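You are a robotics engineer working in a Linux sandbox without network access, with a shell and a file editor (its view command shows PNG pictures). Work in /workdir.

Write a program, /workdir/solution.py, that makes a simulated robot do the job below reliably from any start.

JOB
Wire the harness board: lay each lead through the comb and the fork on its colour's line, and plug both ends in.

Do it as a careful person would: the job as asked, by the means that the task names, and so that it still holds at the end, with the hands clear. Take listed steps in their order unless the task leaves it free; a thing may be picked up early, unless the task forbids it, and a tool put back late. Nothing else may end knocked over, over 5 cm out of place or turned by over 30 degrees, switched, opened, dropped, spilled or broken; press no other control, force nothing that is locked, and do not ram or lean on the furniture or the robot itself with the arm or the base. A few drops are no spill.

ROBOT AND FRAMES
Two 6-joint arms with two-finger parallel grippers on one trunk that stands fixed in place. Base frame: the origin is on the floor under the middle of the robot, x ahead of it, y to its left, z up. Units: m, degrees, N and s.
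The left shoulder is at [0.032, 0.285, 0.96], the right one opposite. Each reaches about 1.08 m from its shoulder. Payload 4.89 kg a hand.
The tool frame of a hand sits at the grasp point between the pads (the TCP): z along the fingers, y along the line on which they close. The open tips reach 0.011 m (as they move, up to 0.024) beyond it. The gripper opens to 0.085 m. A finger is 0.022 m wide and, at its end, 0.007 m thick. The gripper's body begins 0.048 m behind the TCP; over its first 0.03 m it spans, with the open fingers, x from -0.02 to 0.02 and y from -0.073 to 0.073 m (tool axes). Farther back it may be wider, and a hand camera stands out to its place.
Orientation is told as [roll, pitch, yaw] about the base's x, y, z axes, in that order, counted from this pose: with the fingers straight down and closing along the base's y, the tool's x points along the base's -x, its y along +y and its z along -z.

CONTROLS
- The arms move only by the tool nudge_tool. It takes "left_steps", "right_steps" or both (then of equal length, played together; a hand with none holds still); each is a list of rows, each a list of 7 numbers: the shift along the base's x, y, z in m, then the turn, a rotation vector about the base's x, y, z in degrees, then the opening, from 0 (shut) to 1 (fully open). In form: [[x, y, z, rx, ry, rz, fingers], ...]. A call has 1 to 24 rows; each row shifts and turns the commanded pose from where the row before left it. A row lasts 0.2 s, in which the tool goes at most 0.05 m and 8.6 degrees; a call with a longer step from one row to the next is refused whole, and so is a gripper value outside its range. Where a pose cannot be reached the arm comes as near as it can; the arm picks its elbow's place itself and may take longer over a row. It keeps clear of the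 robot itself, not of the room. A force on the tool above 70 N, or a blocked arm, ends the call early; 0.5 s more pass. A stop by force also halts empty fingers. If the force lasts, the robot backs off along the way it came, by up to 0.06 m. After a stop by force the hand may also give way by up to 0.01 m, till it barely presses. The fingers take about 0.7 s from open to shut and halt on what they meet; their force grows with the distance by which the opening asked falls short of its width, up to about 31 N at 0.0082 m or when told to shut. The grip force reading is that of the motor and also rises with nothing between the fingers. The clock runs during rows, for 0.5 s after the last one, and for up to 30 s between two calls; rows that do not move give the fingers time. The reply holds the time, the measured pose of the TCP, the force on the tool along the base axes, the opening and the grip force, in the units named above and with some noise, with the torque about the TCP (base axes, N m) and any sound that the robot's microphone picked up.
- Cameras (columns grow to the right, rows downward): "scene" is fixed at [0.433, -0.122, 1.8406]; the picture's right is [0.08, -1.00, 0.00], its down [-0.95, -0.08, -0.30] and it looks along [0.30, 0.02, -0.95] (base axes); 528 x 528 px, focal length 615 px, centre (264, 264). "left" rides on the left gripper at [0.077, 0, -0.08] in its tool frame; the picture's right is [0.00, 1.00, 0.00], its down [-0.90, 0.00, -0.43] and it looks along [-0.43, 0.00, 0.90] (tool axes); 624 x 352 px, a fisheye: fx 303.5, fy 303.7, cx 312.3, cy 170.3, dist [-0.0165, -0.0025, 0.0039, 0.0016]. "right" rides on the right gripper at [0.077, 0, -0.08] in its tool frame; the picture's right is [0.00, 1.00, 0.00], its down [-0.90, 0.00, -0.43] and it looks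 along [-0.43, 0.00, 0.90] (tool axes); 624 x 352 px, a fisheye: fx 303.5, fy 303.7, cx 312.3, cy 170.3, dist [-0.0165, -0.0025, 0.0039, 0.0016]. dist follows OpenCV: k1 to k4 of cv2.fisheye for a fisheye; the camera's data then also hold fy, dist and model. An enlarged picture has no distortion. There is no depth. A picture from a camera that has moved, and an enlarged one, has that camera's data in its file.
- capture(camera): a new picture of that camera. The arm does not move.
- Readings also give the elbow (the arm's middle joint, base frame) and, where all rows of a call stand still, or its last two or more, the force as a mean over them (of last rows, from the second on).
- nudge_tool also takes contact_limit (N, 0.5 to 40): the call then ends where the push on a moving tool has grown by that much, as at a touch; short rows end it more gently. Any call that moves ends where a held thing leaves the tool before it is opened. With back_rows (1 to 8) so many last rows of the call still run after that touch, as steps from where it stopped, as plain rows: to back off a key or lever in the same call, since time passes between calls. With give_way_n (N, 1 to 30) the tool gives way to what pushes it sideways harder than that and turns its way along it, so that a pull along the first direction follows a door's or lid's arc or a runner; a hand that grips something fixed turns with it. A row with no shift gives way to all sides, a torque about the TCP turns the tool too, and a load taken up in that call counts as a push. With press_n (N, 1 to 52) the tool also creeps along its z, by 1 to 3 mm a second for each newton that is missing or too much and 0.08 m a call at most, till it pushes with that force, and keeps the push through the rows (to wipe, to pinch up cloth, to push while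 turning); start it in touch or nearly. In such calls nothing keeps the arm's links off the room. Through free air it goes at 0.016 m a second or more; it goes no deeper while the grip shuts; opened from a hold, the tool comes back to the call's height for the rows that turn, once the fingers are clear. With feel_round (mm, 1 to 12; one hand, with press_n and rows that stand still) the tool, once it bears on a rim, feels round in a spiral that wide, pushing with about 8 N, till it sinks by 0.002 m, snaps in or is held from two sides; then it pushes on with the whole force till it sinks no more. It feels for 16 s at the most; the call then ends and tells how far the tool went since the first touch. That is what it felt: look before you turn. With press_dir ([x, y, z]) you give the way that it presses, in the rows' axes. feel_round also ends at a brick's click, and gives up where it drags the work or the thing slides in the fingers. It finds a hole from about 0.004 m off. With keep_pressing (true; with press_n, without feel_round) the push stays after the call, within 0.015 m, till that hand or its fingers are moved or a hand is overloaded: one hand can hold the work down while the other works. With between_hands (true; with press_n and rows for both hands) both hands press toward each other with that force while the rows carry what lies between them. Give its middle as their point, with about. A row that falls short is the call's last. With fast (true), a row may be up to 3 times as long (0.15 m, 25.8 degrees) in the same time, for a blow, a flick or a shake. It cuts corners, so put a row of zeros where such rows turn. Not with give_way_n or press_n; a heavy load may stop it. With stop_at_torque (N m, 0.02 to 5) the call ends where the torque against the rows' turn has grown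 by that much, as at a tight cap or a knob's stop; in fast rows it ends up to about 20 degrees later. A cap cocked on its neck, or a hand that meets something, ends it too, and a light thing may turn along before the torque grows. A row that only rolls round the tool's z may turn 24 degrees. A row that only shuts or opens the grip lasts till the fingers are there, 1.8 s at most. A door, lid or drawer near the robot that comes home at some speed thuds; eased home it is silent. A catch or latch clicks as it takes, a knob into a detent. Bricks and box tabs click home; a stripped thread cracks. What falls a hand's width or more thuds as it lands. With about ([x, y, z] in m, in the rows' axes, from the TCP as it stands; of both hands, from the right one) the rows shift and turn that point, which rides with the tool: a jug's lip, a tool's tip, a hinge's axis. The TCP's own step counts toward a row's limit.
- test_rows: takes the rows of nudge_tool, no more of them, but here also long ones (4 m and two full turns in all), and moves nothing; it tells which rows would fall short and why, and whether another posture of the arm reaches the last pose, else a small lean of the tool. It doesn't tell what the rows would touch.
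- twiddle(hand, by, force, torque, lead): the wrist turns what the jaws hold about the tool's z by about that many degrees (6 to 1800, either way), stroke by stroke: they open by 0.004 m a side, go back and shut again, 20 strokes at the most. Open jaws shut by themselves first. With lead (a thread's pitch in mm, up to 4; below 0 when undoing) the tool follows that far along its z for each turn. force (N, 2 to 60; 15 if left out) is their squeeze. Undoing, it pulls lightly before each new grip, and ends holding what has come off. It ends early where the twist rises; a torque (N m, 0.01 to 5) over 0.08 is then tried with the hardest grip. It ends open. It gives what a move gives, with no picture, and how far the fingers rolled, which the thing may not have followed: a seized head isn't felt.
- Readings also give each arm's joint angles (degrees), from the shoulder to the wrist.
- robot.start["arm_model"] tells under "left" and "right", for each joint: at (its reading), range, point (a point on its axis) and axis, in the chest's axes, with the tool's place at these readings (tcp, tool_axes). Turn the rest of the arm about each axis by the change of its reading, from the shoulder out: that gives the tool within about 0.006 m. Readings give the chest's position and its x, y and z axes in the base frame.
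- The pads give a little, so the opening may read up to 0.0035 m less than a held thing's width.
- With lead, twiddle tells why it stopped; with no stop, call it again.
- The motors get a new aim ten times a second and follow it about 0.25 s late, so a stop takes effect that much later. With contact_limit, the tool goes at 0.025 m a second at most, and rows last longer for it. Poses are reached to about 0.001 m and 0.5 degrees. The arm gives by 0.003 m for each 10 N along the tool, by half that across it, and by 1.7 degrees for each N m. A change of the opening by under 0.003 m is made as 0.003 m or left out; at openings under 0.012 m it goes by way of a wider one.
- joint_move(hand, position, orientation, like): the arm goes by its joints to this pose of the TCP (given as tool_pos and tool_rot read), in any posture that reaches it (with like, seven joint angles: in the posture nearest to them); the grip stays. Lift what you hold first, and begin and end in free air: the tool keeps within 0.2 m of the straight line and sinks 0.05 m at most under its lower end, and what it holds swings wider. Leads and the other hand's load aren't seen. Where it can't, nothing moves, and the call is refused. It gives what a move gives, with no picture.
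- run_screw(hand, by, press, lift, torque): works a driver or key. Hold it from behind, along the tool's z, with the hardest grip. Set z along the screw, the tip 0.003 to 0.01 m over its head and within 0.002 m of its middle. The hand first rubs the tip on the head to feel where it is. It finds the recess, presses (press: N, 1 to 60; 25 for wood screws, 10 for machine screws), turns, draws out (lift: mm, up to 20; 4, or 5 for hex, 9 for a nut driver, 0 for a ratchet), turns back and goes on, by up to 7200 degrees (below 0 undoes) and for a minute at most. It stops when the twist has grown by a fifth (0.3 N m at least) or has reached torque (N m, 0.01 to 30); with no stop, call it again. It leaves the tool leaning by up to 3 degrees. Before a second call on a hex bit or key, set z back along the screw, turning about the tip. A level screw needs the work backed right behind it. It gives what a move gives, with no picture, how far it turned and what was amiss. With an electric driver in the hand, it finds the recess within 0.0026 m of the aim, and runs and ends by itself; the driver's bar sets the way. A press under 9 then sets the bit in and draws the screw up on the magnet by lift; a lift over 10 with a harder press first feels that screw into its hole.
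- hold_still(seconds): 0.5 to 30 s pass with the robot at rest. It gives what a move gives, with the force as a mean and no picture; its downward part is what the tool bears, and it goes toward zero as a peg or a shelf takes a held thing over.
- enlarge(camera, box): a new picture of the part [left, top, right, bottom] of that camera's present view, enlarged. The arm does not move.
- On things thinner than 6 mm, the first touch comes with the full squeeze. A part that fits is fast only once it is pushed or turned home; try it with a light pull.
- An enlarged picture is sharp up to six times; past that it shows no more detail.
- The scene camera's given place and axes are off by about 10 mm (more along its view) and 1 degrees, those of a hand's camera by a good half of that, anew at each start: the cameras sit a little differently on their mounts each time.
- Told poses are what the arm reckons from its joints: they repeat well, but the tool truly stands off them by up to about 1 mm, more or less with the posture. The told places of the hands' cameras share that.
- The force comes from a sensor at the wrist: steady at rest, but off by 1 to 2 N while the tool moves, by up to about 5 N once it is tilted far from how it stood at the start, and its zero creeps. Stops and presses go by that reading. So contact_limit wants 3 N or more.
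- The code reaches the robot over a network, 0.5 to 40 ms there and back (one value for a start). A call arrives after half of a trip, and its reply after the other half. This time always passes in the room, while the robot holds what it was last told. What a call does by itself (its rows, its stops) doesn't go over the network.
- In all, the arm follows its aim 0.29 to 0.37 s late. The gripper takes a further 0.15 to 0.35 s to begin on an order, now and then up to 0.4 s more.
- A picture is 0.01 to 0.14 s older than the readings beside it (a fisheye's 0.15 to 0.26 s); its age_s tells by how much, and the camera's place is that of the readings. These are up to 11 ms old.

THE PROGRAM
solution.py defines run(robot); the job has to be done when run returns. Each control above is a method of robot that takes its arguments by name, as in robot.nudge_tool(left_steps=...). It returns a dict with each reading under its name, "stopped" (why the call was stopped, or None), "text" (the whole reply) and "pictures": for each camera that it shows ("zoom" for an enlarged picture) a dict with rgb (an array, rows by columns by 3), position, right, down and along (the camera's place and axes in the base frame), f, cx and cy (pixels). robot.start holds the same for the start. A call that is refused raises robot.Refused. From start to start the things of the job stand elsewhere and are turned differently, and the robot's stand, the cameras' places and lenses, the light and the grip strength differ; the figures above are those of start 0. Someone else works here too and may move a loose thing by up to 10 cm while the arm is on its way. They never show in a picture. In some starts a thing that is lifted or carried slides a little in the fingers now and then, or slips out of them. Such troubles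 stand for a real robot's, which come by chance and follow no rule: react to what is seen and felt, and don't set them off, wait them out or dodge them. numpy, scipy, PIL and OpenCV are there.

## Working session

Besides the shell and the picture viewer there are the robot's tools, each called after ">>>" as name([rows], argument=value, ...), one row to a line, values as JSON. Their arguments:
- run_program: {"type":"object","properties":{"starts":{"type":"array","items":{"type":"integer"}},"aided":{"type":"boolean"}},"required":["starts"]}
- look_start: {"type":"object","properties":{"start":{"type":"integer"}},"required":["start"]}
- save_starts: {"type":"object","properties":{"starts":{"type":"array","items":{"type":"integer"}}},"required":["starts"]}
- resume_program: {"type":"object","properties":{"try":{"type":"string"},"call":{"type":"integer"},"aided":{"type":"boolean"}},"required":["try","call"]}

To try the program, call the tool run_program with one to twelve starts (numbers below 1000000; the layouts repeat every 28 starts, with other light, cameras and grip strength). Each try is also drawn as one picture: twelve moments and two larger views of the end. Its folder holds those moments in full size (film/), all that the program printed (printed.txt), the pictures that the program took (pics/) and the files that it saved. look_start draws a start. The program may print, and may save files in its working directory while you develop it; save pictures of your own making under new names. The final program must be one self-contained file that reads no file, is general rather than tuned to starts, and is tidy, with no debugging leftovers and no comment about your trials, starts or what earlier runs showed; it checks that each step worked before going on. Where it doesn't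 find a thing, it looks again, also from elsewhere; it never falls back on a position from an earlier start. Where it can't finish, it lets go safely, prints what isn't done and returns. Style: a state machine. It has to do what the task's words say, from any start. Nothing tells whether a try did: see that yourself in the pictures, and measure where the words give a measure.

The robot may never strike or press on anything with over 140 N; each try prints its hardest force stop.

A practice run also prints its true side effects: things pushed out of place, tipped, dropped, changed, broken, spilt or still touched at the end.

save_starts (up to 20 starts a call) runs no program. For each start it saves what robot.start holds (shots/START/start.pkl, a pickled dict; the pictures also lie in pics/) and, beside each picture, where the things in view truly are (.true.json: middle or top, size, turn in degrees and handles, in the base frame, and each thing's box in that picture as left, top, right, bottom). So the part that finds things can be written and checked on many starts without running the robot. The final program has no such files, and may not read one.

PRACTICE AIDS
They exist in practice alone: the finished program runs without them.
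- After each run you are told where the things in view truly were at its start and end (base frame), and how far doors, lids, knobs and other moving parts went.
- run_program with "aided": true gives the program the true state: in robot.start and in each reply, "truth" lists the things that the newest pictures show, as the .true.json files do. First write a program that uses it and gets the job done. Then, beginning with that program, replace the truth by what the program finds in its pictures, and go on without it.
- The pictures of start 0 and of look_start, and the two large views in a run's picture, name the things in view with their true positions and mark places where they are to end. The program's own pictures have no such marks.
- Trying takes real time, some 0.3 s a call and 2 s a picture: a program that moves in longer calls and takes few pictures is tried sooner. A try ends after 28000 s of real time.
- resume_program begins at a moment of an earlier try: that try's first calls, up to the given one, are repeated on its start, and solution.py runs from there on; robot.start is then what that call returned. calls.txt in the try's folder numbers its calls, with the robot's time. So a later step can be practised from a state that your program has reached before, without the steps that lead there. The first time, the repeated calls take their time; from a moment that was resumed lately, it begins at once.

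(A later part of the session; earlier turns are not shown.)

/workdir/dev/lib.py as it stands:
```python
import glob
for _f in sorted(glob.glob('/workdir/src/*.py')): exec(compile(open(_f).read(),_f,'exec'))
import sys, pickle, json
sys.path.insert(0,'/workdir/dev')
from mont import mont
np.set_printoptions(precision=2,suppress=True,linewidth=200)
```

```bash
cd /workdir; cat dev/c.sh; for s in 8 10; do echo "=== $s"; grep -E '^(==|!!|   bench)' runs/047_start$s/out.txt | cut -c1-330 | head -90; done
```

```text
# compact: c.sh RUN
grep -E "^== |^!!|bench" runs/$1/out.txt | grep -vE "^==.* (lay_|plug_j|plug_h|carry|grasp)" | sed 's/^== //; s/ t[0-9]* / /' | awk '{ if ($1=="bench") {sub(/ *bench /,""); gsub(/[, ]+/," "); gsub(/\047/,""); print} else printf "%s| ", $0 }' | cut -c1-${2:-400}
=== 8
== n0 t0 find_board 
== n2 t2 calibrate 
== n14 t16 survey 
   bench {'red': ([[165, 244, 90], [165, -246, -90]], 0.0), 'blue': ([[220, 314, 93], [241, -251, -87]], 0.0), 'yellow': ([[108, 307, 90], [110, -259, -87]], 0.0), 'green': ([[-108, 227, 87], [-132, -264, -93]], 0.0)} chart [263.   33.    5.7] []
== n24 t21 look green
== n27 t26 relocate green
== n34 t39 look green
== n37 t43 grasp green
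== n41 t50 carry green
== n45 t59 plug_junction green
== n52 t68 lay_comb green
!! INJECT slip right [  25.6 -162.4  255.1]
!! green: a plug has slipped out of the fingers
== n56 t73 recover green
== n56 t73 survey green
   bench {'red': ([[165, 244, 90], [165, -246, -90]], 0.0), 'blue': ([[220, 314, 93], [241, -251, -87]], 0.0), 'yellow': ([[108, 307, 90], [110, -259, -87]], 0.0)} chart [263.   33.    5.7] []
   bench {'red': ([[166, 242, 90], [165, -245, -90]], 0.0), 'blue': ([[221, 313, 93], [240, -248, -90]], 0.0), 'yellow': ([[109, 305, 90], [109, -256, -90]], 0.0)} chart [263.5  36.    5.7] []
== n79 t100 unplug green
== n83 t111 lay_out green
!! INJECT slip left [-59.3 130.2 253.5]
!! green: a plug has slipped out of the fingers
== n89 t127 recover green
== n89 t127 survey green
   bench {'red': ([[165, 244, 90], [165, -246, -90]], 0.6), 'blue': ([[220, 314, 93], [241, -251, -87]], 0.6), 'yellow': ([[108, 307, 90], [110, -259, -87]], 0.9), 'green': ([[104, 242, -6], [6, -137, -69]], 0.0)} chart [263.   33.    5.7] []
== n99 t132 look green
== n102 t138 relocate green
!! green: a plug lies where it cannot be taken
== n102 t138 recover green
== n105 t142 survey green
   bench {'red': ([[165, 244, 90], [165, -246, -90]], 0.6), 'blue': ([[220, 314, 93], [241, -251, -87]], 0.6), 'yellow': ([[108, 307, 90], [110, -259, -87]], 0.9), 'green': ([[104, 242, -6], [6, -137, -69]], 0.0)} chart [263.   33.    5.7] []
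== n115 t146 look green
== n117 t151 fetch green
== n120 t156 lay_out green
!! green: there is no room to lay the lead out
== n120 t156 recover green
!! while putting a plug down: there is no room
== n124 t161 survey green
   bench {'red': ([[165, 244, 90], [165, -246, -90]], 0.6), 'blue': ([[220, 314, 93], [241, -251, -87]], 0.6), 'yellow': ([[108, 307, 90], [110, -259, -87]], 0.9), 'green': ([[104, 242, -6], [7, -139, -69]], 0.0)} chart [263.   33.    5.7] []
== n134 t164 look green
== n137 t170 relocate green
!! green: a plug lies where it cannot be taken
== n137 t170 recover green
== n140 t175 survey green
   bench {'red': ([[165, 244, 90], [165, -246, -90]], 0.6), 'blue': ([[220, 314, 93], [241, -251, -87]], 0.6), 'yellow': ([[108, 307, 90], [110, -259, -87]], 0.9), 'green': ([[104, 242, -6], [7, -139, -69]], 0.0)} chart [263.   33.    5.7] []
== n150 t178 look green
== n152 t184 fetch green
== n155 t189 lay_out green
!! green: there is no room to lay the lead out
== n155 t189 recover green
!! while putting a plug down: there is no room
== n159 t193 survey green
   bench {'red': ([[165, 244, 90], [165, -246, -90]], 0.6), 'blue': ([[220, 314, 93], [241, -251, -87]], 0.6), 'yellow': ([[108, 307, 90], [110, -259, -87]], 0.9), 'green': ([[104, 242, -6], [7, -140, -69]], 0.0)} chart [263.   33.    5.7] []
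== n169 t197 look green
== n174 t205 relocate green
!! green: a plug does not stay where it is put
== n174 t205 recover green
== n174 t205 survey green
   bench {'red': ([[165, 244, 90], [165, -246, -90]], 0.6), 'blue': ([[220, 314, 93], [241, -251, -87]], 0.6), 'yellow': ([[108, 307, 90], [110, -259, -87]], 0.9), 'green': ([[104, 242, -6], [7, -140, -69]], 0.0)} chart [263.   33.    5.7] []
== n184 t209 look green
== n186 t215 fetch green
== n189 t220 lay_out green
!! green: there is no room to lay the lead out
== n189 t220 recover green
!! while putting a plug down: there is no room
== n193 t224 survey green
   bench {'red': ([[165, 244, 90], [165, -246, -90]], 0.6), 'blue': ([[220, 314, 93], [241, -251, -87]], 0.6), 'yellow': ([[108, 307, 90], [110, -259, -87]], 0.9), 'green': ([[104, 242, -6], [7, -141, -69]], 0.0)} chart [263.   33.    5.7] []
== n203 t228 look green
== n206 t234 relocate green
!! green: a plug lies where it cannot be taken
== n206 t234 recover green
== n209 t238 survey green
   bench {'red': ([[165, 244, 90], [165, -246, -90]], 0.6), 'blue': ([[220, 314, 93], [241, -251, -87]], 0.6), 'yellow': ([[108, 307, 90], [110, -259, -87]], 0.9), 'green': ([[104, 242, -6], [7, -141, -69]], 0.0)} chart [263.   33.    5.7] []
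== n219 t242 look green
== n221 t248 fetch green
== n224 t252 lay_out green
!! green: there is no room to lay the lead out
== n224 t252 recover green
!! while putting a plug down: there is no room
== n228 t257 survey green
   bench {'red': ([[165, 244, 90], [165, -246, -90]], 0.6), 'blue': ([[220, 314, 93], [241, -251, -87]], 0.6), 'yellow': ([[108, 307, 90], [110, -259, -87]], 0.9), 'green': ([[104, 242, -6], [7, -143, -69]], 0.0)} chart [263.   33.    5.7] []
== n238 t260 look green
== n243 t269 relocate green
!! green: a plug lies where it cannot be taken
== n243 t269 recover green
== n243 t269 survey green
   bench {'red': ([[165, 244, 90], [165, -246, -90]], 0.6), 'blue': ([[220, 314, 93], [241, -251, -87]], 0.6), 'yellow': ([[108, 307, 90], [110, -259, -87]], 0.9), 'green': ([[104, 242, -6], [7, -143, -69]], 0.0)} chart [263.   33.    5.7] []
== n253 t273 look green
== n255 t279 fetch green
== n258 t286 lay_out green
!! green: there is no room to lay the lead out
=== 10
== n0 t0 find_board 
== n2 t3 calibrate 
== n14 t17 survey 
   bench {'red': ([[155, 204, 90], [252, -274, -90]], 0.0), 'blue': ([[194, 195, 96], [220, -368, -87]], 1.0), 'yellow': ([[110, 393, 93], [139, -170, -87]], 0.0), 'green': ([[-123, 196, 90], [-132, -294, -90]], 0.0)} chart [271.5  52.   -5.4] []
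== n24 t21 look green
== n27 t27 grasp green
== n31 t34 carry green
== n35 t42 plug_junction green
!! INJECT slip right [  27.  -178.9  265. ]
!! green: a plug has slipped out of the fingers
== n39 t47 recover green
== n39 t47 lay_out green
!! INJECT slip left [-50.7 335.2 561.9]
!! green: a plug has slipped out of the fingers
== n48 t88 recover green
== n48 t88 survey green
   bench {'red': ([[155, 204, 90], [252, -274, -90]], 0.0), 'blue': ([[194, 195, 96], [220, -368, -87]], 1.0), 'yellow': ([[110, 393, 93], [139, -170, -87]], 0.0), 'green': ([[-89, 481, 6], [-72, 379, -87]], 0.0)} chart [271.5  52.   -5.4] []
== n58 t93 look green
== n60 t98 relocate green
!! green: a plug lies where it cannot be taken
== n60 t98 recover green
== n63 t101 survey green
   bench {'red': ([[155, 204, 90], [252, -274, -90]], 0.0), 'blue': ([[194, 195, 96], [220, -368, -87]], 1.0), 'yellow': ([[110, 393, 93], [139, -170, -87]], 0.0), 'green': ([[-89, 481, 6], [-72, 379, -87]], 0.0)} chart [271.5  52.   -5.4] []
== n73 t104 look green
== n75 t112 fetch green
!! green: a plug lies where it cannot be taken
== n75 t112 recover green
== n78 t115 survey green
   bench {'red': ([[155, 204, 90], [252, -274, -90]], 0.0), 'blue': ([[194, 195, 96], [220, -368, -87]], 1.0), 'yellow': ([[110, 393, 93], [139, -170, -87]], 0.0), 'green': ([[-89, 481, 6], [-72, 379, -87]], 0.0)} chart [271.5  52.   -5.4] []
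== n88 t120 tug green
!! green: a cord lies where it cannot be taken
== n88 t120 recover green
== n88 t120 survey green
   bench {'red': ([[155, 204, 90], [252, -274, -90]], 0.0), 'blue': ([[194, 195, 96], [220, -368, -87]], 1.0), 'yellow': ([[110, 393, 93], [139, -170, -87]], 0.0), 'green': ([[-89, 481, 6], [-72, 379, -87]], 0.0)} chart [271.5  52.   -5.4] []
== n98 t123 look green
== n100 t128 relocate green
!! green: a plug lies where it cannot be taken
== n100 t128 recover green
== n103 t132 survey green
   bench {'red': ([[155, 204, 90], [252, -274, -90]], 0.0), 'blue': ([[194, 195, 96], [220, -368, -87]], 1.0), 'yellow': ([[110, 393, 93], [139, -170, -87]], 0.0), 'green': ([[-89, 481, 6], [-72, 379, -87]], 0.0)} chart [271.5  52.   -5.4] []
== n113 t134 look green
== n115 t142 fetch green
!! green: a plug lies where it cannot be taken
== n115 t142 recover green
== n118 t145 survey green
   bench {'red': ([[155, 204, 90], [252, -274, -90]], 0.0), 'blue': ([[194, 195, 96], [220, -368, -87]], 1.0), 'yellow': ([[110, 393, 93], [139, -170, -87]], 0.0), 'green': ([[-89, 481, 6], [-72, 379, -87]], 0.0)} chart [271.5  52.   -5.4] []
== n128 t150 tug green
!! green: a cord lies where it cannot be taken
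== n128 t150 recover green
== n128 t150 survey green
   bench {'red': ([[155, 204, 93], [252, -274, -90]], 0.0), 'blue': ([[194, 195, 96], [220, -368, -87]], 1.0), 'yellow': ([[110, 393, 93], [139, -170, -87]], 0.0), 'green': ([[-89, 481, 6], [-72, 379, -87]], 0.0)} chart [271.5  52.   -5.4] []
== n138 t154 look green
== n140 t159 relocate green
!! green: a plug lies where it cannot be taken
== n140 t159 recover green
== n143 t163 survey green
   bench {'red': ([[155, 204, 90], [252, -274, -90]], 0.0), 'blue': ([[194, 195, 96], [220, -368, -87]], 1.0), 'yellow': ([[110, 393, 93], [139, -170, -87]], 0.0), 'green': ([[-89, 481, 6], [-72, 379, -87]], 0.0)} chart [271.5  52.   -5.4] []
== n153 t165 look green
== n155 t173 fetch green
!! green: a plug lies where it cannot be taken
== n155 t173 recover green
== n158 t176 survey green
   bench {'red': ([[155, 204, 90], [252, -274, -90]], 0.0), 'blue': ([[194, 195, 96], [220, -368, -87]], 1.0), 'yellow': ([[110, 393, 93], [139, -170, -87]], 0.0), 'green': ([[-89, 481, 6], [-72, 379, -87]], 0.0)} chart [271.5  52.   -5.4] []
== n168 t181 tug green
!! green: a cord lies where it cannot be taken
== n168 t181 recover green
== n168 t181 survey green
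   bench {'red': ([[155, 204, 93], [252, -274, -90]], 0.0), 'blue': ([[194, 195, 96], [220, -368, -87]], 1.0), 'yellow': ([[110, 393, 93], [139, -170, -87]], 0.0), 'green': ([[-89, 481, 6], [-72, 379, -87]], 0.0)} chart [271.5  52.   -5.4] []
== n178 t184 look green
== n180 t190 relocate green
!! green: a plug does not stay where it is put
== n180 t190 recover green
== n183 t193 survey green
   bench {'red': ([[155, 204, 90], [252, -274, -90]], 0.0), 'blue': ([[194, 195, 96], [220, -368, -87]], 1.0), 'yellow': ([[110, 393, 93], [139, -170, -87]], 0.0), 'green': ([[-89, 481, 6], [-72, 379, -87]], 0.0)} chart [271.5  52.   -5.4] []
== n193 t196 look yellow
== n196 t202 relocate yellow
== n203 t216 look yellow
== n206 t220 grasp yellow
== n210 t227 carry yellow
== n214 t236 plug_junction yellow
== n221 t245 lay_comb yellow
== n226 t250 lay_fork yellow
== n230 t255 lay_slack yellow
== n236 t265 plug_holder yellow
== n243 t275 survey yellow
   bench {'red': ([[155, 204, 90], [252, -274, -90]], 0.0), 'blue': ([[194, 195, 96], [220, -368, -87]], 1.0), 'green': ([[-89, 481, 6], [-72, 379, -87]], 0.0)} chart [271.5  52.   -5.4] []
== n253 t278 look red
== n256 t285 relocate red
== n263 t299 look red
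== n265 t303 survey red
```

```bash
cd /workdir; for s in 1 6; do echo "=== $s"; grep -n -A14 'INJECT' runs/047_start$s/out.txt | cut -c1-220 | head -42; done; grep -E '^(==|!!|   bench)' runs/047_start7/out.txt | cut -c1-250 | sed -n '/INJECT/,$p' | head -120
```

```text
=== 1
129:!! INJECT slip right [ -22.4 -247.1   37.9]
130-       mv n116 r [ -22.4 -247.1   37.9] err [0. 0. 0.] F [-0.  -0.1 -1.1] gap 30.0
131-       mv n117 r [ -22.5 -247.1   37.9] err [-0.1  0.  -0. ] F [-0.1  0.3 -1.2] gap 17.9
132-!! yellow: the held thing left the tool
133-== n117 t147 recover yellow
134-     n118 stopped in row 1 (right hand): the force on the tool changed by as much as was asked; the  | None
135-       mv n118 r [ -22.5 -247.1   38. ] err [-15.4 -18.8  -3.6] F [-0.7 -0.1 -0.7] gap 17.9
136-!! while putting a plug down: stopped in row 1 (right hand): the force on the tool changed by as much as was asked; the commanded pose now lies on the row's line, as far along as the tool got
137-     n119 stopped in row 1 (right hand): the force on the tool changed by as much as was asked; the  | None
138-       mv n119 r [ -22.5 -247.1   37.9] err [0.  0.  4.9] F [-0.1  0.5  0.1] gap 17.9
139:!! INJECT slip right [ -22.5 -247.1   37.9]
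140-       mv n120 r [ -22.4 -247.1   37.9] err [ 0.1 -0.   0. ] F [-0.4  0.1 -0.2] gap 30.0
141-       mv n121 r [ -22.4 -247.1   38. ] err [-0.  -0.   0.1] F [ 0.1 -0.  -0.2] gap 17.9
142-       mv n122 r [ -22.7 -247.1   41.9] err [-0.5 -0.4 -8.1] F [  4.6   0.7 -16.2] gap 17.9
143-       mv n123 r [ -22.6 -247.1   42.2] err [ 0.1 -0.   0.3] F [-0.2 -0.5 -0.3] gap 25.2
144-       mv n124 r [ -21.7 -246.9   92.1] err [ 0.5 -0.4  7.1] F [ 0.5 -0.7 -1. ] gap 25.2
145-== n124 t156 survey yellow
146-       mv n125 l [-397.   549.9  297.8] err [-0.6 -0.1 -0. ] F [ 0.2 -0.4 -0.2] gap 24.1 r [-398.2 -449.6  297.2] err [-0.1  0.4 -0.6] F [ 0.6 -0.9 -0.5] gap 25.2
147-   bench {'red': ([[172, 266, 90], [166, -222, -81]], 0.6), 'blue': ([[127, 371, 96], [206, -188, -84]], 1.6), 'yellow': ([[-20, -252, -90]], 0.0)} chart [271.5  74.5 -10.4] []
148-== n134 t159 look yellow
149-       mv n135 r [ -19.3 -251.6   91.3] err [ 0.4  0.7 -0.7] F [ 0.5 -0.  -0.8] gap 25.2
150-     best_plug_fit n136 [ -23.1 -250.4   22.3    0.4   -7.3  179.2] share 0.56
151-== n136 t164 unplug yellow
152-       mv n137 r [ -22.5 -248.5   54.2] err [ 0.5 -1.2  0.4] F [ 0.1 -0.4 -0.1] gap 25.2
153-       mv n138 r [ -23.7 -247.1   38.3] err [-0.7  0.2  0.5] F [ 0.4 -0.  -0.6] gap 25.2
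--
226:!! INJECT slip right [ -43.3 -188.1  157. ]
227-       mv n201 r [ -43.3 -188.1  157. ] err [0. 0. 0.] F [-0.7 -0.2 -0.4] gap 30.0
228-       mv n202 r [ -43.3 -188.1  157. ] err [0. 0. 0.] F [-0.4  0.1 -0.3] gap 0.0
229-!! red: a plug has slipped out of the fingers
230-== n202 t250 recover red
231-== n202 t250 survey red
232-       mv n203 l [-396.2  549.4  297.2] err [ 0.2 -0.6 -0.6] F [-0.2 -0.5 -0.3] gap 24.1 r [-398.1 -449.1  298.2] err [0.  0.9 0.4] F [ 0.6  0.3 -0.6] gap 24.8
233-   bench {'red': ([[-41, -237, -90]], 0.0), 'blue': ([[127, 371, 96], [206, -188, -84]], 0.6)} chart [271.5  74.5 -10.4] []
234-== n212 t254 look red
235-       mv n213 r [ -41.1 -238.2   92.4] err [-0.3 -1.1  0.4] F [ 0.3 -0.4 -0.4] gap 24.8
236-     best_plug_fit n214 [ -44.  -232.6    7.5   -0.8   -0.9  173.6] share 0.92
237-== n214 t259 relocate red
238-!! red: a plug lies where it cannot be taken
239-== n214 t259 recover red
240-== n214 t259 survey red
=== 6
160:!! INJECT slip right [ -22.7 -246.6   37.2]
161-       mv n147 r [ -22.9 -246.6   36.3] err [-0.2  0.  -0.9] F [-0.3  0.  -0.2] gap 30.0
162-       mv n148 r [ -22.9 -246.6   36.4] err [-0.  -0.   0.1] F [-0.8  0.1  0.2] gap 17.9
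163-!! yellow: the held thing left the tool
164-== n148 t193 recover yellow
165-     n149 stopped in row 1 (right hand): the force on the tool changed by as much as was asked; the  | None
166-       mv n149 r [ -22.9 -246.6   36.4] err [-15.3 -19.6  -4.3] F [-0.4  0.1 -0. ] gap 17.9
167-!! while putting a plug down: stopped in row 1 (right hand): the force on the tool changed by as much as was asked; the commanded pose now lies on the row's line, as far along as the tool got
168-     n150 stopped in row 1 (right hand): the force on the tool changed by as much as was asked; the  | None
169-       mv n150 r [ -22.9 -246.5   36.3] err [ 0.   0.1 30.7] F [-0.4  0.7  0.4] gap 17.9
170-       mv n151 r [ -23.  -246.5   37.7] err [ -0.1  -0.3 -10.6] F [  5.6   2.2 -19.9] gap 17.9
171-       mv n152 r [ -23.  -246.6   37.9] err [-0.  -0.1  0.2] F [0.1 0.2 0.1] gap 25.0
172-       mv n153 r [ -22.2 -246.6   95.2] err [ 0.7 -0.3 10.2] F [-0.  -0.4 -0.2] gap 25.0
173-== n153 t198 survey yellow
174-       mv n154 l [-446.9  499.2  297.4] err [-0.1 -1.1  0.1] F [ 0.2 -0.3 -0.5] gap 24.2 r [-448.9 -498.1  296.5] err [-0.6  1.6 -0.8] F [-0.2  0.2 -0. ] gap 25.0
--
405:!! INJECT slip right [ -72.5 -167.9  213.9]
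406-     n354  | thud
407-       mv n354 r [ -72.5 -167.9  213.9] err [0. 0. 0.] F [ 0.1 -1.2  0.2] gap 30.0
408-       mv n355 r [ -72.5 -167.9  213.9] err [0. 0. 0.] F [ 0.3 -1.3  0.5] gap 0.0
409-!! red: a plug has slipped out of the fingers
410-== n355 t481 recover red
411-== n355 t481 survey red
412-       mv n356 l [-446.8  498.7  297.1] err [-0.  -1.6 -0.2] F [0.5 0.3 0.2] gap 24.2 r [-447.7 -498.6  297.6] err [0.6 1.1 0.3] F [-0.7  0.1  0.4] gap 25.0
413-   bench {'red': ([[-114, -201, -129]], 0.0), 'blue': ([[219, 231, 84], [166, -331, -102]], 0.6)} chart [ 257.  -112.     5.5] []
414-== n365 t485 look red
415-       mv n366 r [-114.2 -201.4   79.7] err [-0.1 -0.6 -0.3] F [-1.1 -0.7  0.2] gap 25.0
416-     best_plug_fit n367 [-114.1 -200.5    0.8  -10.8  -29.7  137.5] share 0.98
417-== n367 t490 grasp red
418-       mv n368 r [-121.3 -209.7   35.8] err [ 0.2 -0.3 -0.3] F [-0.7  0.8  0.6] gap 25.0
419-       mv n369 r [-116.7 -204.1   21.5] err [ 0.6  0.3 -0.1] F [-1.   1.   1.3] gap 25.0
--
525:!! INJECT slip right [ -37.3 -265.8  205. ]
526-       mv n467 r [ -37.3 -265.8  205.1] err [-0.  -0.   0.1] F [-0.9 -1.7  0.3] gap 30.0
527-       mv n468 r [ -37.3 -265.8  205.1] err [0. 0. 0.] F [-0.9 -1.2  0.1] gap 0.0
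528-!! blue: a plug has slipped out of the fingers
529-== n468 t630 recover blue
530-== n468 t630 survey blue
531-       mv n469 l [-446.7  499.7  297.8] err [ 0.1 -0.6  0.5] F [ 0.3 -0.2  0.2] gap 24.2 r [-447.5 -498.9  297.3] err [0.8 0.8 0. ] F [-0.8  0.6 -0.2] gap 25.0
532-   bench {'blue': ([[-49, -317, -93]], 0.0)} chart [ 257.  -112.     5.5] []
533-== n478 t634 look blue
534-       mv n479 r [ -49.3 -317.1   83. ] err [-0.7 -0.3  0.3] F [-0.8 -0.2 -0.3] gap 25.0
!! INJECT slip left [-60.5 214.1  38.9]
!! green: a plug has slipped out of the fingers
== n49 t63 recover green
== n52 t66 lay_out green
== n65 t117 survey green
   bench {'red': ([[165, 244, 90], [152, -244, -96]], 0.0), 'blue': ([[189, 166, 87], [165, -399, -93]], 0.3), 'yellow': ([[127, 300, 90], [130, -264, -90]], 0.0), 'green': ([[-126, 32, 93], [-55, -444, -66]], 0.0)} chart [ 245.5 -111.     4.4] []
== n75 t121 look green
== n78 t128 grasp green
== n82 t135 carry green
== n86 t143 plug_junction green
== n93 t153 lay_comb green
== n100 t159 lay_fork green
== n104 t164 lay_slack green
== n110 t174 plug_holder green
== n117 t184 survey green
   bench {'red': ([[165, 244, 90], [152, -244, -96]], 0.0), 'blue': ([[189, 166, 90], [165, -399, -93]], 0.3), 'yellow': ([[127, 300, 90], [130, -264, -90]], 0.0)} chart [ 245.5 -111.     4.4] []
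== n127 t188 look yellow
== n130 t194 relocate yellow
== n137 t207 look yellow
== n140 t210 grasp yellow
== n144 t218 carry yellow
== n148 t226 plug_junction yellow
== n155 t236 lay_comb yellow
== n160 t241 lay_fork yellow
== n164 t245 lay_slack yellow
== n170 t255 plug_holder yellow
== n177 t265 survey yellow
   bench {'red': ([[165, 244, 90], [152, -245, -96]], 0.0), 'blue': ([[189, 166, 87], [165, -399, -93]], 0.3)} chart [ 245.5 -111.     4.4] []
== n187 t269 look red
== n190 t275 relocate red
== n197 t289 look red
== n200 t292 relocate red
== n207 t305 look red
== n210 t309 grasp red
== n214 t316 carry red
== n218 t324 plug_junction red
== n225 t334 lay_comb red
== n232 t340 lay_fork red
!! INJECT slip right [ 126.3 -185.2  163.1]
!! red: a plug has slipped out of the fingers
== n239 t348 recover red
== n239 t348 survey red
   bench {'red': ([[133, -212, -51]], 0.0), 'blue': ([[189, 166, 87], [165, -399, -93]], 0.6)} chart [ 245.5 -111.     4.4] []
== n249 t352 look red
== n251 t358 relocate red
== n258 t374 look red
== n260 t375 survey red
   bench {'red': ([[97, -176, -54]], 0.0), 'blue': ([[189, 166, 87], [165, -399, -93]], 0.6)} chart [ 245.5 -111.     4.4] []
== n270 t379 look red
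== n272 t385 relocate red
== n279 t397 look red
== n281 t398 survey red
   bench {'red': ([[90, -168, -54]], 0.0), 'blue': ([[189, 166, 87], [165, -399, -93]], 0.6)} chart [ 245.5 -111.     4.4] []
== n291 t402 look red
== n293 t408 grasp red
== n297 t416 lay_comb red
!! INJECT slip right [  83.1 -156.    91.4]
!! red: a plug has slipped out of the fingers
== n301 t420 recover red
== n301 t420 survey red
   bench {'red': ([[97, -174, -45]], 0.0), 'blue': ([[189, 166, 87], [165, -399, -93]], 0.6)} chart [ 245.5 -111.     4.4] []
== n311 t424 look red
== n313 t430 relocate red
!! red: a plug does not stay where it is put
== n313 t430 recover red
== n316 t433 survey red
   bench {'red': ([[97, -174, -45]], 0.0), 'blue': ([[189, 166, 87], [165, -399, -93]], 0.6)} chart [ 245.5 -111.     4.4] []
== n326 t437 unplug red
== n330 t449 lay_out red
== n344 t505 survey red
   bench {'red': ([[-58, 437, 48], [-127, -27, -90]], 0.0), 'blue': ([[189, 166, 87], [165, -399, -93]], 0.0)} chart [ 245.5 -111.     4.4] []
== n354 t510 look red
== n357 t516 grasp red
== n361 t523 carry red
== n365 t532 plug_junction red
== n372 t541 lay_comb red
== n379 t548 lay_fork red
== n385 t554 lay_slack red
== n391 t565 plug_holder red
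== n398 t575 survey red
   bench {'blue': ([[189, 166, 87], [165, -399, -93]], 0.0)} chart [ 245.5 -111.     4.4] []
== n408 t579 look blue
== n411 t585 relocate blue
== n418 t602 look blue
== n420 t606 survey blue
   bench {'blue': ([[-82, 72, 129], [164, -377, -93]], 0.0)} chart [ 245.5 -111.     4.4] []
== n430 t610 look blue
== n433 t615 relocate blue
== n440 t628 look blue
== n443 t632 grasp blue
== n447 t639 carry blue
!! blue: stopped in row 5 (left hand): the force on the tool changed by as much as was asked; the commanded pose now lies on the row's line, as far along as the tool got
== n450 t643 recover blue
== n464 t663 survey blue
   bench {'blue': ([[17, 13, 129], [-131, -392, -123]], 0.0)} chart [ 245.5 -111.     4.4] []
== n474 t667 look blue
== n477 t673 relocate blue
!! blue: a plug lies where it cannot be taken
== n477 t673 recover blue
== n480 t677 survey blue
   bench {'blue': ([[17, 13, 129], [-131, -392, -123]], 0.0)} chart [ 245.5 -111.     4.4] []
== n490 t681 look blue
== n492 t686 fetch blue
== n495 t693 lay_out blue
!! blue: there is no room to lay the lead out
== n495 t693 recover blue
== n502 t702 survey blue
   bench {'blue': ([[17, 13, 132], [-144, -276, -168]], 0.0)} chart [ 245.5 -111.     4.4] []
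== n512 t705 look blue
== n515 t711 relocate blue
!! blue: a plug lies where it cannot be taken
== n515 t711 recover blue
== n518 t715 survey blue
   bench {'blue': ([[17, 13, 132], [-144, -276, -168]], 0.0)} chart [ 245.5 -111.     4.4] []
== n528 t720 look blue
== n530 t724 fetch blue
== n533 t732 lay_out blue
== n546 t791 survey blue
   bench {'blue': ([[-127, 104, 93], [-50, -427, -63]], 0.0)} chart [ 245.5 -111.     4.4] []
== n556 t795 look blue
```

```bash
cd /workdir; ls runs | grep -E '_start(7|35|63|91)$'; for r in $(ls runs | grep -E '_start7$' | tail -3); do echo $r; bash dev/c.sh $r 300 | tail -8; done; grep -n -E 'BOARD_HALF|BENCH_AREA|LINES =|cord_length' src/a_geometry.py src/b_vision.py | head -20; sed -n '/== n408/,/== n464/p' runs/047_start7/out.txt | cut -c1-200
```

```text
018_start7
037_start7
047_start7
018_start7
n0 find_board | n2 calibrate | n14 survey | {red: ([[165 244 90] [152 -245 -96]] np.float64(0.0)) blue: ([[190 166 87] [165 -399 -93]] np.float64(0.3)) yellow: ([[127 300 90] [131 -264 -90]] np.float64(0.0)) green: ([[-119 226 87] [-142 -263 -93]] np.float64(0.0))}
n21 look green| n24 relocate green| n31 look green| n72 survey green| {red: ([[165 244 90] [152 -245 -96]] np.float64(0.0)) blue: ([[189 166 87] [165 -399 -93]] np.float64(0.3)) yellow: ([[127 300 90] [130 -264 -90]] np.float64(0.0))}
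n79 look yellow| n82 relocate yellow| n89 look yellow| n128 survey yellow| {red: ([[165 244 90] [152 -245 -96]] np.float64(0.0)) blue: ([[190 166 87] [165 -399 -93]] np.float64(0.3))}
n135 look red| n138 relocate red| n145 look red| n148 relocate red| n155 look red| n198 survey red| {blue: ([[189 166 87] [165 -399 -93]] 0.0)}
n205 look blue| n208 relocate blue| n215 look blue| n217 survey blue| {blue: ([[85 189 87] [167 -368 -87]] 0.0)}
n224 look blue| n227 relocate blue| n234 look blue| n236 survey blue| {blue: ([[79 204 99] [137 -353 -87]] 0.0)}
n243 look blue| n246 relocate blue| n253 look blue| n296 survey blue| n303 inspect | !! All four leads are wired.| 
037_start7
{red: ([[55 168 72] [-134 -193 -132]] 0.0)} chart [ 245. -104.5 4.4] []
n502 look red| n505 relocate red| n512 look red| n515 relocate red| n522 look red| n525 relocate red| n532 look red| n535 relocate red| n542 look red| n544 survey red| {red: ([[80 190 63] [-117 -146 -135]] 0.6) green: ([[-65 -175 -87]] 1.6)} chart [ 245.5 -111.5 4.4] []
n554 look green| n556 unplug green| !! green: the cord has come out of a slot| !! green: the cord has come out of a slot| n607 recover green| n611 survey green| {red: ([[79 190 63] [-40 -27 141]] 0.6) green: ([[-117 -178 -99]] 0.6)} chart [ 245.5 -111.5 4.4] []
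n621 look green| n623 relocate green| n630 look green| !! green: the cord has come out of a slot| !! green: the cord has come out of a slot| !! green: the cord has come out of a slot| n709 recover green| n713 survey green| {red: ([[79 190 63] [-35 -28 -93]] 1.6) green: ([[-66 -168 -66]] 0.6)} chart 
n723 look green| !! green: the plug does not sit properly in the fingers| n730 recover green| n734 survey green| {red: ([[79 190 63] [-36 -29 -96]] 1.6) green: ([[-68 -167 -63]] 0.6)} chart [ 245.5 -111.5 4.4] []
n744 look green| n746 relocate green| n753 look green| n755 survey green| {red: ([[79 190 63] [-36 -29 -96]] 1.6) green: ([[-61 -168 -69]] 0.6)} chart [ 245.5 -111.5 4.4] []
n765 look green| !! green: the cord has come out of a slot| !! green: the cord has come out of a slot| n820 recover green| n824 survey green| {red: ([[79 190 63] [-35 -28 -93]] 1.6) green: ([[-68 -168 -66]] 0.6)} chart [ 245.5 -111.5 4.4] []
n834 look green| !! green: the plug does not sit properly in the fingers| n841 recover green| 
047_start7
n408 look blue| n411 relocate blue| n418 look blue| n420 survey blue| {blue: ([[-82 72 129] [164 -377 -93]] 0.0)} chart [ 245.5 -111. 4.4] []
n430 look blue| n433 relocate blue| n440 look blue| !! blue: stopped in row 5 (left hand): the force on the tool changed by as much as was asked; the commanded pose now lies on the row's line, as far along as the tool got| n450 recover blue| n464 survey blue| {blue: ([[17 13 129] [-131 -392 -123]] 0
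n474 look blue| n477 relocate blue| !! blue: a plug lies where it cannot be taken| n477 recover blue| n480 survey blue| {blue: ([[17 13 129] [-131 -392 -123]] 0.0)} chart [ 245.5 -111. 4.4] []
n490 look blue| n492 fetch blue| !! blue: there is no room to lay the lead out| n495 recover blue| n502 survey blue| {blue: ([[17 13 132] [-144 -276 -168]] 0.0)} chart [ 245.5 -111. 4.4] []
n512 look blue| n515 relocate blue| !! blue: a plug lies where it cannot be taken| n515 recover blue| n518 survey blue| {blue: ([[17 13 132] [-144 -276 -168]] 0.0)} chart [ 245.5 -111. 4.4] []
n528 look blue| n530 fetch blue| n546 survey blue| {blue: ([[-127 104 93] [-50 -427 -63]] 0.0)} chart [ 245.5 -111. 4.4] []
n556 look blue| n602 survey blue| {} chart [ 245.5 -111. 4.4] []
n612 inspect | !! All four leads are wired.| 
src/a_geometry.py:121:BENCH_AREA = (mm(-220, -620), mm(400, 620))
src/a_geometry.py:122:BOARD_HALF = mm(95, 309.3)
src/a_geometry.py:146:    def __init__(self, name, channel, xs, ys, cord_length, bow):
src/a_geometry.py:149:        self.name, self.channel, self.cord_length, self.bow = name, channel, cord_length, bow
src/a_geometry.py:168:LINES = [Line("red", 0, (60, 27, 62, 68), (-45.0, -140, -189.9), 0.443, 25),
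src/b_vision.py:365:    return np.where(np.all(np.abs(points[..., :2]) < BOARD_HALF, axis=-1), 0.0, TABLE_Z)
== n408 t579 look blue
       mv n409 l [165.4 173.8  75.2] err [ 1.1 -0.1 -0.7] F [-0.8  0.2 -0.2] gap 23.9 r [ 155.8 -398.7   79.6] err [-0.4 -0.2  0. ] F [-1.2 -0.2 -0.3] gap 23.9
     best_plug_fit n410 [189.7 165.2  -5.   -0.6   0.6  -2.6] share 1.00
     best_plug_fit n411 [ 164.6 -398.1   -5.1    1.3   -1.   177.5] share 1.00
== n411 t585 relocate blue
       mv n412 l [173.5 166.3  37.5] err [-0.2 -0.1  0.7] F [-1.  -0.2  0.6] gap 31.9
     n413 stopped in row 7 (left hand): the force on the tool changed by as much as was asked; the c | None
       mv n413 l [178.8 166.3  22.8] err [-1.3  0.4  2.8] F [-0.9  0.8  1.5] gap 31.9
       mv n414 l [178.6 166.3  23.6] err [-0.2  0.   0.8] F [-1.   1.   2.8] gap 25.8
       mv n415 l [-90.6  55.9  48.7] err [-0.1 -0.8  0.1] F [-0.1  0.6  0.4] gap 25.8
     n416 stopped in row 6 (left hand): the force on the tool changed by as much as was asked; the c | None
       mv n416 l [-84.9  56.6  35.5] err [-0.3  0.1  3.2] F [-0.2  0.5  1.2] gap 25.8
       mv n417 l [-86.1  56.7  35.7] err [-1.2  0.1  0.2] F [-0.5  0.8  0.6] gap 50.2
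       mv n418 l [-95.   56.6  84.4] err [ 0.3 -0.5 -0.6] F [-0.3  0.5  0.3] gap 50.2
== n418 t602 look blue
       mv n419 r [ 155.7 -397.8   79.7] err [-0.   0.   0.2] F [-0.  -0.9  0.1] gap 23.9 l [-72.2  55.1  92.5] err [ 1.3 -0.7  0.4] F [-0.2  0.4  0.3] gap 24.7
     best_plug_fit n420 [ 163.5 -376.7   -4.8    1.1   -0.6  175.8] share 0.96
== n420 t606 survey blue
       mv n421 l [-449.2  550.3  299.2] err [-0.8  0.2  0.4] F [-0.5  0.  -0.4] gap 24.7 r [-448.6 -448.6  298.4] err [ 0.6  1.3 -0.4] F [-0.2 -0.2  0.1] gap 23.9
   bench {'blue': ([[-82, 72, 129], [164, -377, -93]], 0.0)} chart [ 245.5 -111.     4.4] []
== n430 t610 look blue
       mv n431 l [-82.3  71.9  92.3] err [-0.7 -0.   0.3] F [-0.4  0.  -0.1] gap 24.7 r [ 154.6 -378.    79.5] err [-0.1 -1.1 -0.1] F [-0.7 -0.2  0.2] gap 23.9
     best_plug_fit n432 [-81.5  71.8   7.8  -2.5  -0.8  38.8] share 0.91
     best_plug_fit n433 [ 163.1 -376.7   -4.8    1.1   -0.7  175.8] share 0.98
== n433 t615 relocate blue
       mv n434 r [ 157.8 -376.2   38.6] err [-0.   0.5  0.1] F [-0.5  0.4  0.5] gap 31.9
     n435 stopped in row 7 (right hand): the force on the tool changed by as much as was asked; the  | None
       mv n435 r [ 159.7 -377.3   23.9] err [-0.3 -0.6  3.3] F [-1.3  0.   1.8] gap 31.9
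       mv n436 r [ 159.6 -377.4   24.4] err [-0.1 -0.1  0.5] F [-0.5  0.1  2. ] gap 25.8
       mv n437 r [ 130.1 -375.5   37.3] err [-0.1  0.1 -0.9] F [0.9 0.2 0.9] gap 25.8
     n438 stopped in row 6 (right hand): the force on the tool changed by as much as was asked; the  | None
       mv n438 r [ 132.6 -375.3   24.8] err [0.2 0.5 3.9] F [ 0.2 -0.3  0.7] gap 25.8
       mv n439 r [ 132.5 -375.3   24.7] err [-0.1  0.  -0.1] F [-0.1 -0.2  0.6] gap 50.2
       mv n440 r [ 128.8 -375.4   85.2] err [-0.4 -0.3  0.2] F [-0.4  0.3 -0.2] gap 50.2
== n440 t628 look blue
       mv n441 l [-82.   71.8  92.4] err [-0.4 -0.  -0.5] F [-0.8  0.3 -0. ] gap 24.7 r [ 136.  -375.    79.7] err [-0.4 -0.1 -1. ] F [ 0.1  0.2 -0.5] gap 24.7
     best_plug_fit n442 [-82.2  72.    7.8  -1.3  -0.5  39.6] share 0.91
     best_plug_fit n443 [ 136.2 -376.9   -4.7    2.5   -1.1  169.4] share 1.00
== n443 t632 grasp blue
       mv n444 l [-80.1  69.1  41.4] err [-0.4  0.2 -0.2] F [-0.4  0.   0.4] gap 24.7 r [ 137.1 -373.2   29. ] err [ 0.1 -0.2 -0.2] F [-0.4 -0.4 -0.5] gap 24.7
       mv n445 l [-79.1  68.9  26.3] err [ 0.6 -0.   0.7] F [-0.3  0.3  0.4] gap 24.7 r [ 137.  -373.3   13.4] err [ 0.  -0.3  0.2] F [-0.5  0.1  0.6] gap 24.7
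       mv n446 l [-79.1  68.8  26.3] err [-0.  -0.1  0. ] F [-0.2  0.2  0.1] gap 17.9 r [ 137.1 -373.2   13.5] err [0.1 0.1 0.1] F [-0.5  0.4  0.7] gap 17.9
       mv n447 l [-79.3  68.7  71.2] err [-0.2 -0.1 -0.1] F [-0.1  0.2 -0.7] gap 17.9 r [ 137.  -372.9   58.8] err [-0.1  0.3  0.3] F [-0.2 -0.4 -1. ] gap 17.9
== n447 t639 carry blue
     best_plug_fit n448 [  1.1   4.8 -19.2  -1.1  -0.   -0. ] share 1.00
     best_plug_fit n449 [ -0.7   4.4 -18.4   0.4  -1.3  -0. ] share 1.00
     n450 stopped in row 5 (left hand): the force on the tool changed by as much as was asked; the c | None
       mv n450 l [-87.8  82.  118.1] err [  7.1  -9.4 -31. ] F [ 0.2 -0.1 -0.3] gap 17.9 r [ 143.5 -382.4  113.6] err [ -4.9  10.2 -35.6] F [-0.4 -0.7 -0. ] gap 17.9
!! blue: stopped in row 5 (left hand): the force on the tool changed by as much as was asked; the commanded pose now lies on the row's line, as far along as the tool got
== n450 t643 recover blue
       mv n451 l [-132.6   75.1   29.2] err [-0.5  0.4 -0.9] F [-0.3 -0.6  0.6] gap 17.9
     n452 stopped in row 6 (left hand): the force on the tool changed by as much as was asked; the c | None
       mv n452 l [-131.9   74.9   14.1] err [ 0.3 -0.1  1.5] F [ 0.2 -0.8  0.8] gap 17.9
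       mv n453 l [-131.9   74.9   14.1] err [0. 0. 0.] F [-0.3 -0.2  0.7] gap 42.2
       mv n454 l [-132.4   75.1   85. ] err [-0.8  0.5 -0. ] F [-0.6 -0.4 -0.2] gap 42.2
       mv n455 l [-132.1   75.3   96.7] err [ 0.2  0.3 -0.3] F [-0.3  0.1 -0.1] gap 42.2
       mv n456 l [-132.    75.3   96.7] err [ 0.1 -0.   0. ] F [-0.2  0.3 -0.2] gap 42.2
       mv n457 l [-131.3   74.3  121.7] err [ 0.4 -0.7  0. ] F [ 0.   0.2 -0.2] gap 42.2
       mv n458 r [-130.2 -384.4   29.4] err [ 0.2 -0.1 -0.1] F [ 0.1 -0.6  0.1] gap 17.9
     n459 stopped in row 6 (right hand): the force on the tool changed by as much as was asked; the  | None
       mv n459 r [-129.7 -384.3   13.4] err [ 0.4 -0.2  1.4] F [ 0.9 -0.1  0.7] gap 17.9
       mv n460 r [-129.7 -384.3   13.4] err [0. 0. 0.] F [ 0.6 -0.8  0.1] gap 42.2
       mv n461 r [-130.7 -384.3   85. ] err [-0.5  0.3 -0. ] F [-1.3 -0.2 -0.7] gap 42.2
       mv n462 r [-130.7 -384.3   96.9] err [ 0.2  0.2 -0.1] F [-0.9 -0.2 -0.8] gap 42.2
       mv n463 r [-130.7 -384.2   96.8] err [ 0.   0.1 -0.1] F [-1.1 -0.4 -0.9] gap 42.2
       mv n464 r [-131.9 -384.3  122.2] err [-0.7  0.2  0.4] F [ 0.1 -0.2 -0.4] gap 42.2
== n464 t663 survey blue
```

```bash
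cd /workdir; cat dev/b.py | head -30; python3 dev/b.py 047_start7 2 800 408 430 474 512
```

```text
"""b.py RUNDIR COLS WIDTH n n n (n = survey call number) -> plans"""
import sys; sys.path.insert(0,'/workdir/dev')
from lib import *
d='/workdir/runs/'+sys.argv[1]; ims=[]
for n in map(int,sys.argv[4:]):
    vs=[]
    for k in range(n+2,n+11):
        try: name,(pic,cam,f),tools=pickle.load(open(f'{d}/log/v{k:03d}.pkl','rb'))
        except Exception: break
        vs.append(View(pic,Pose.of(cam),f))
    plan=Plan(vs,mm(-200,-520),mm(330,520),.007)
    for v in vs: v.hidden=lambda v=v: np.zeros(v.rgb.shape[:2],np.uint8)
    plan=Plan(vs,mm(-200,-520),mm(330,520),.007)
    im=plan.rgb[::-1,::-1,::-1].copy(); cv2.putText(im,str(n),(4,40),0,1.4,(255,0,255),3); ims.append(im)
cv2.imwrite('/workdir/view/a.png',mont(ims,int(sys.argv[2]),int(sys.argv[3]) or None))
```

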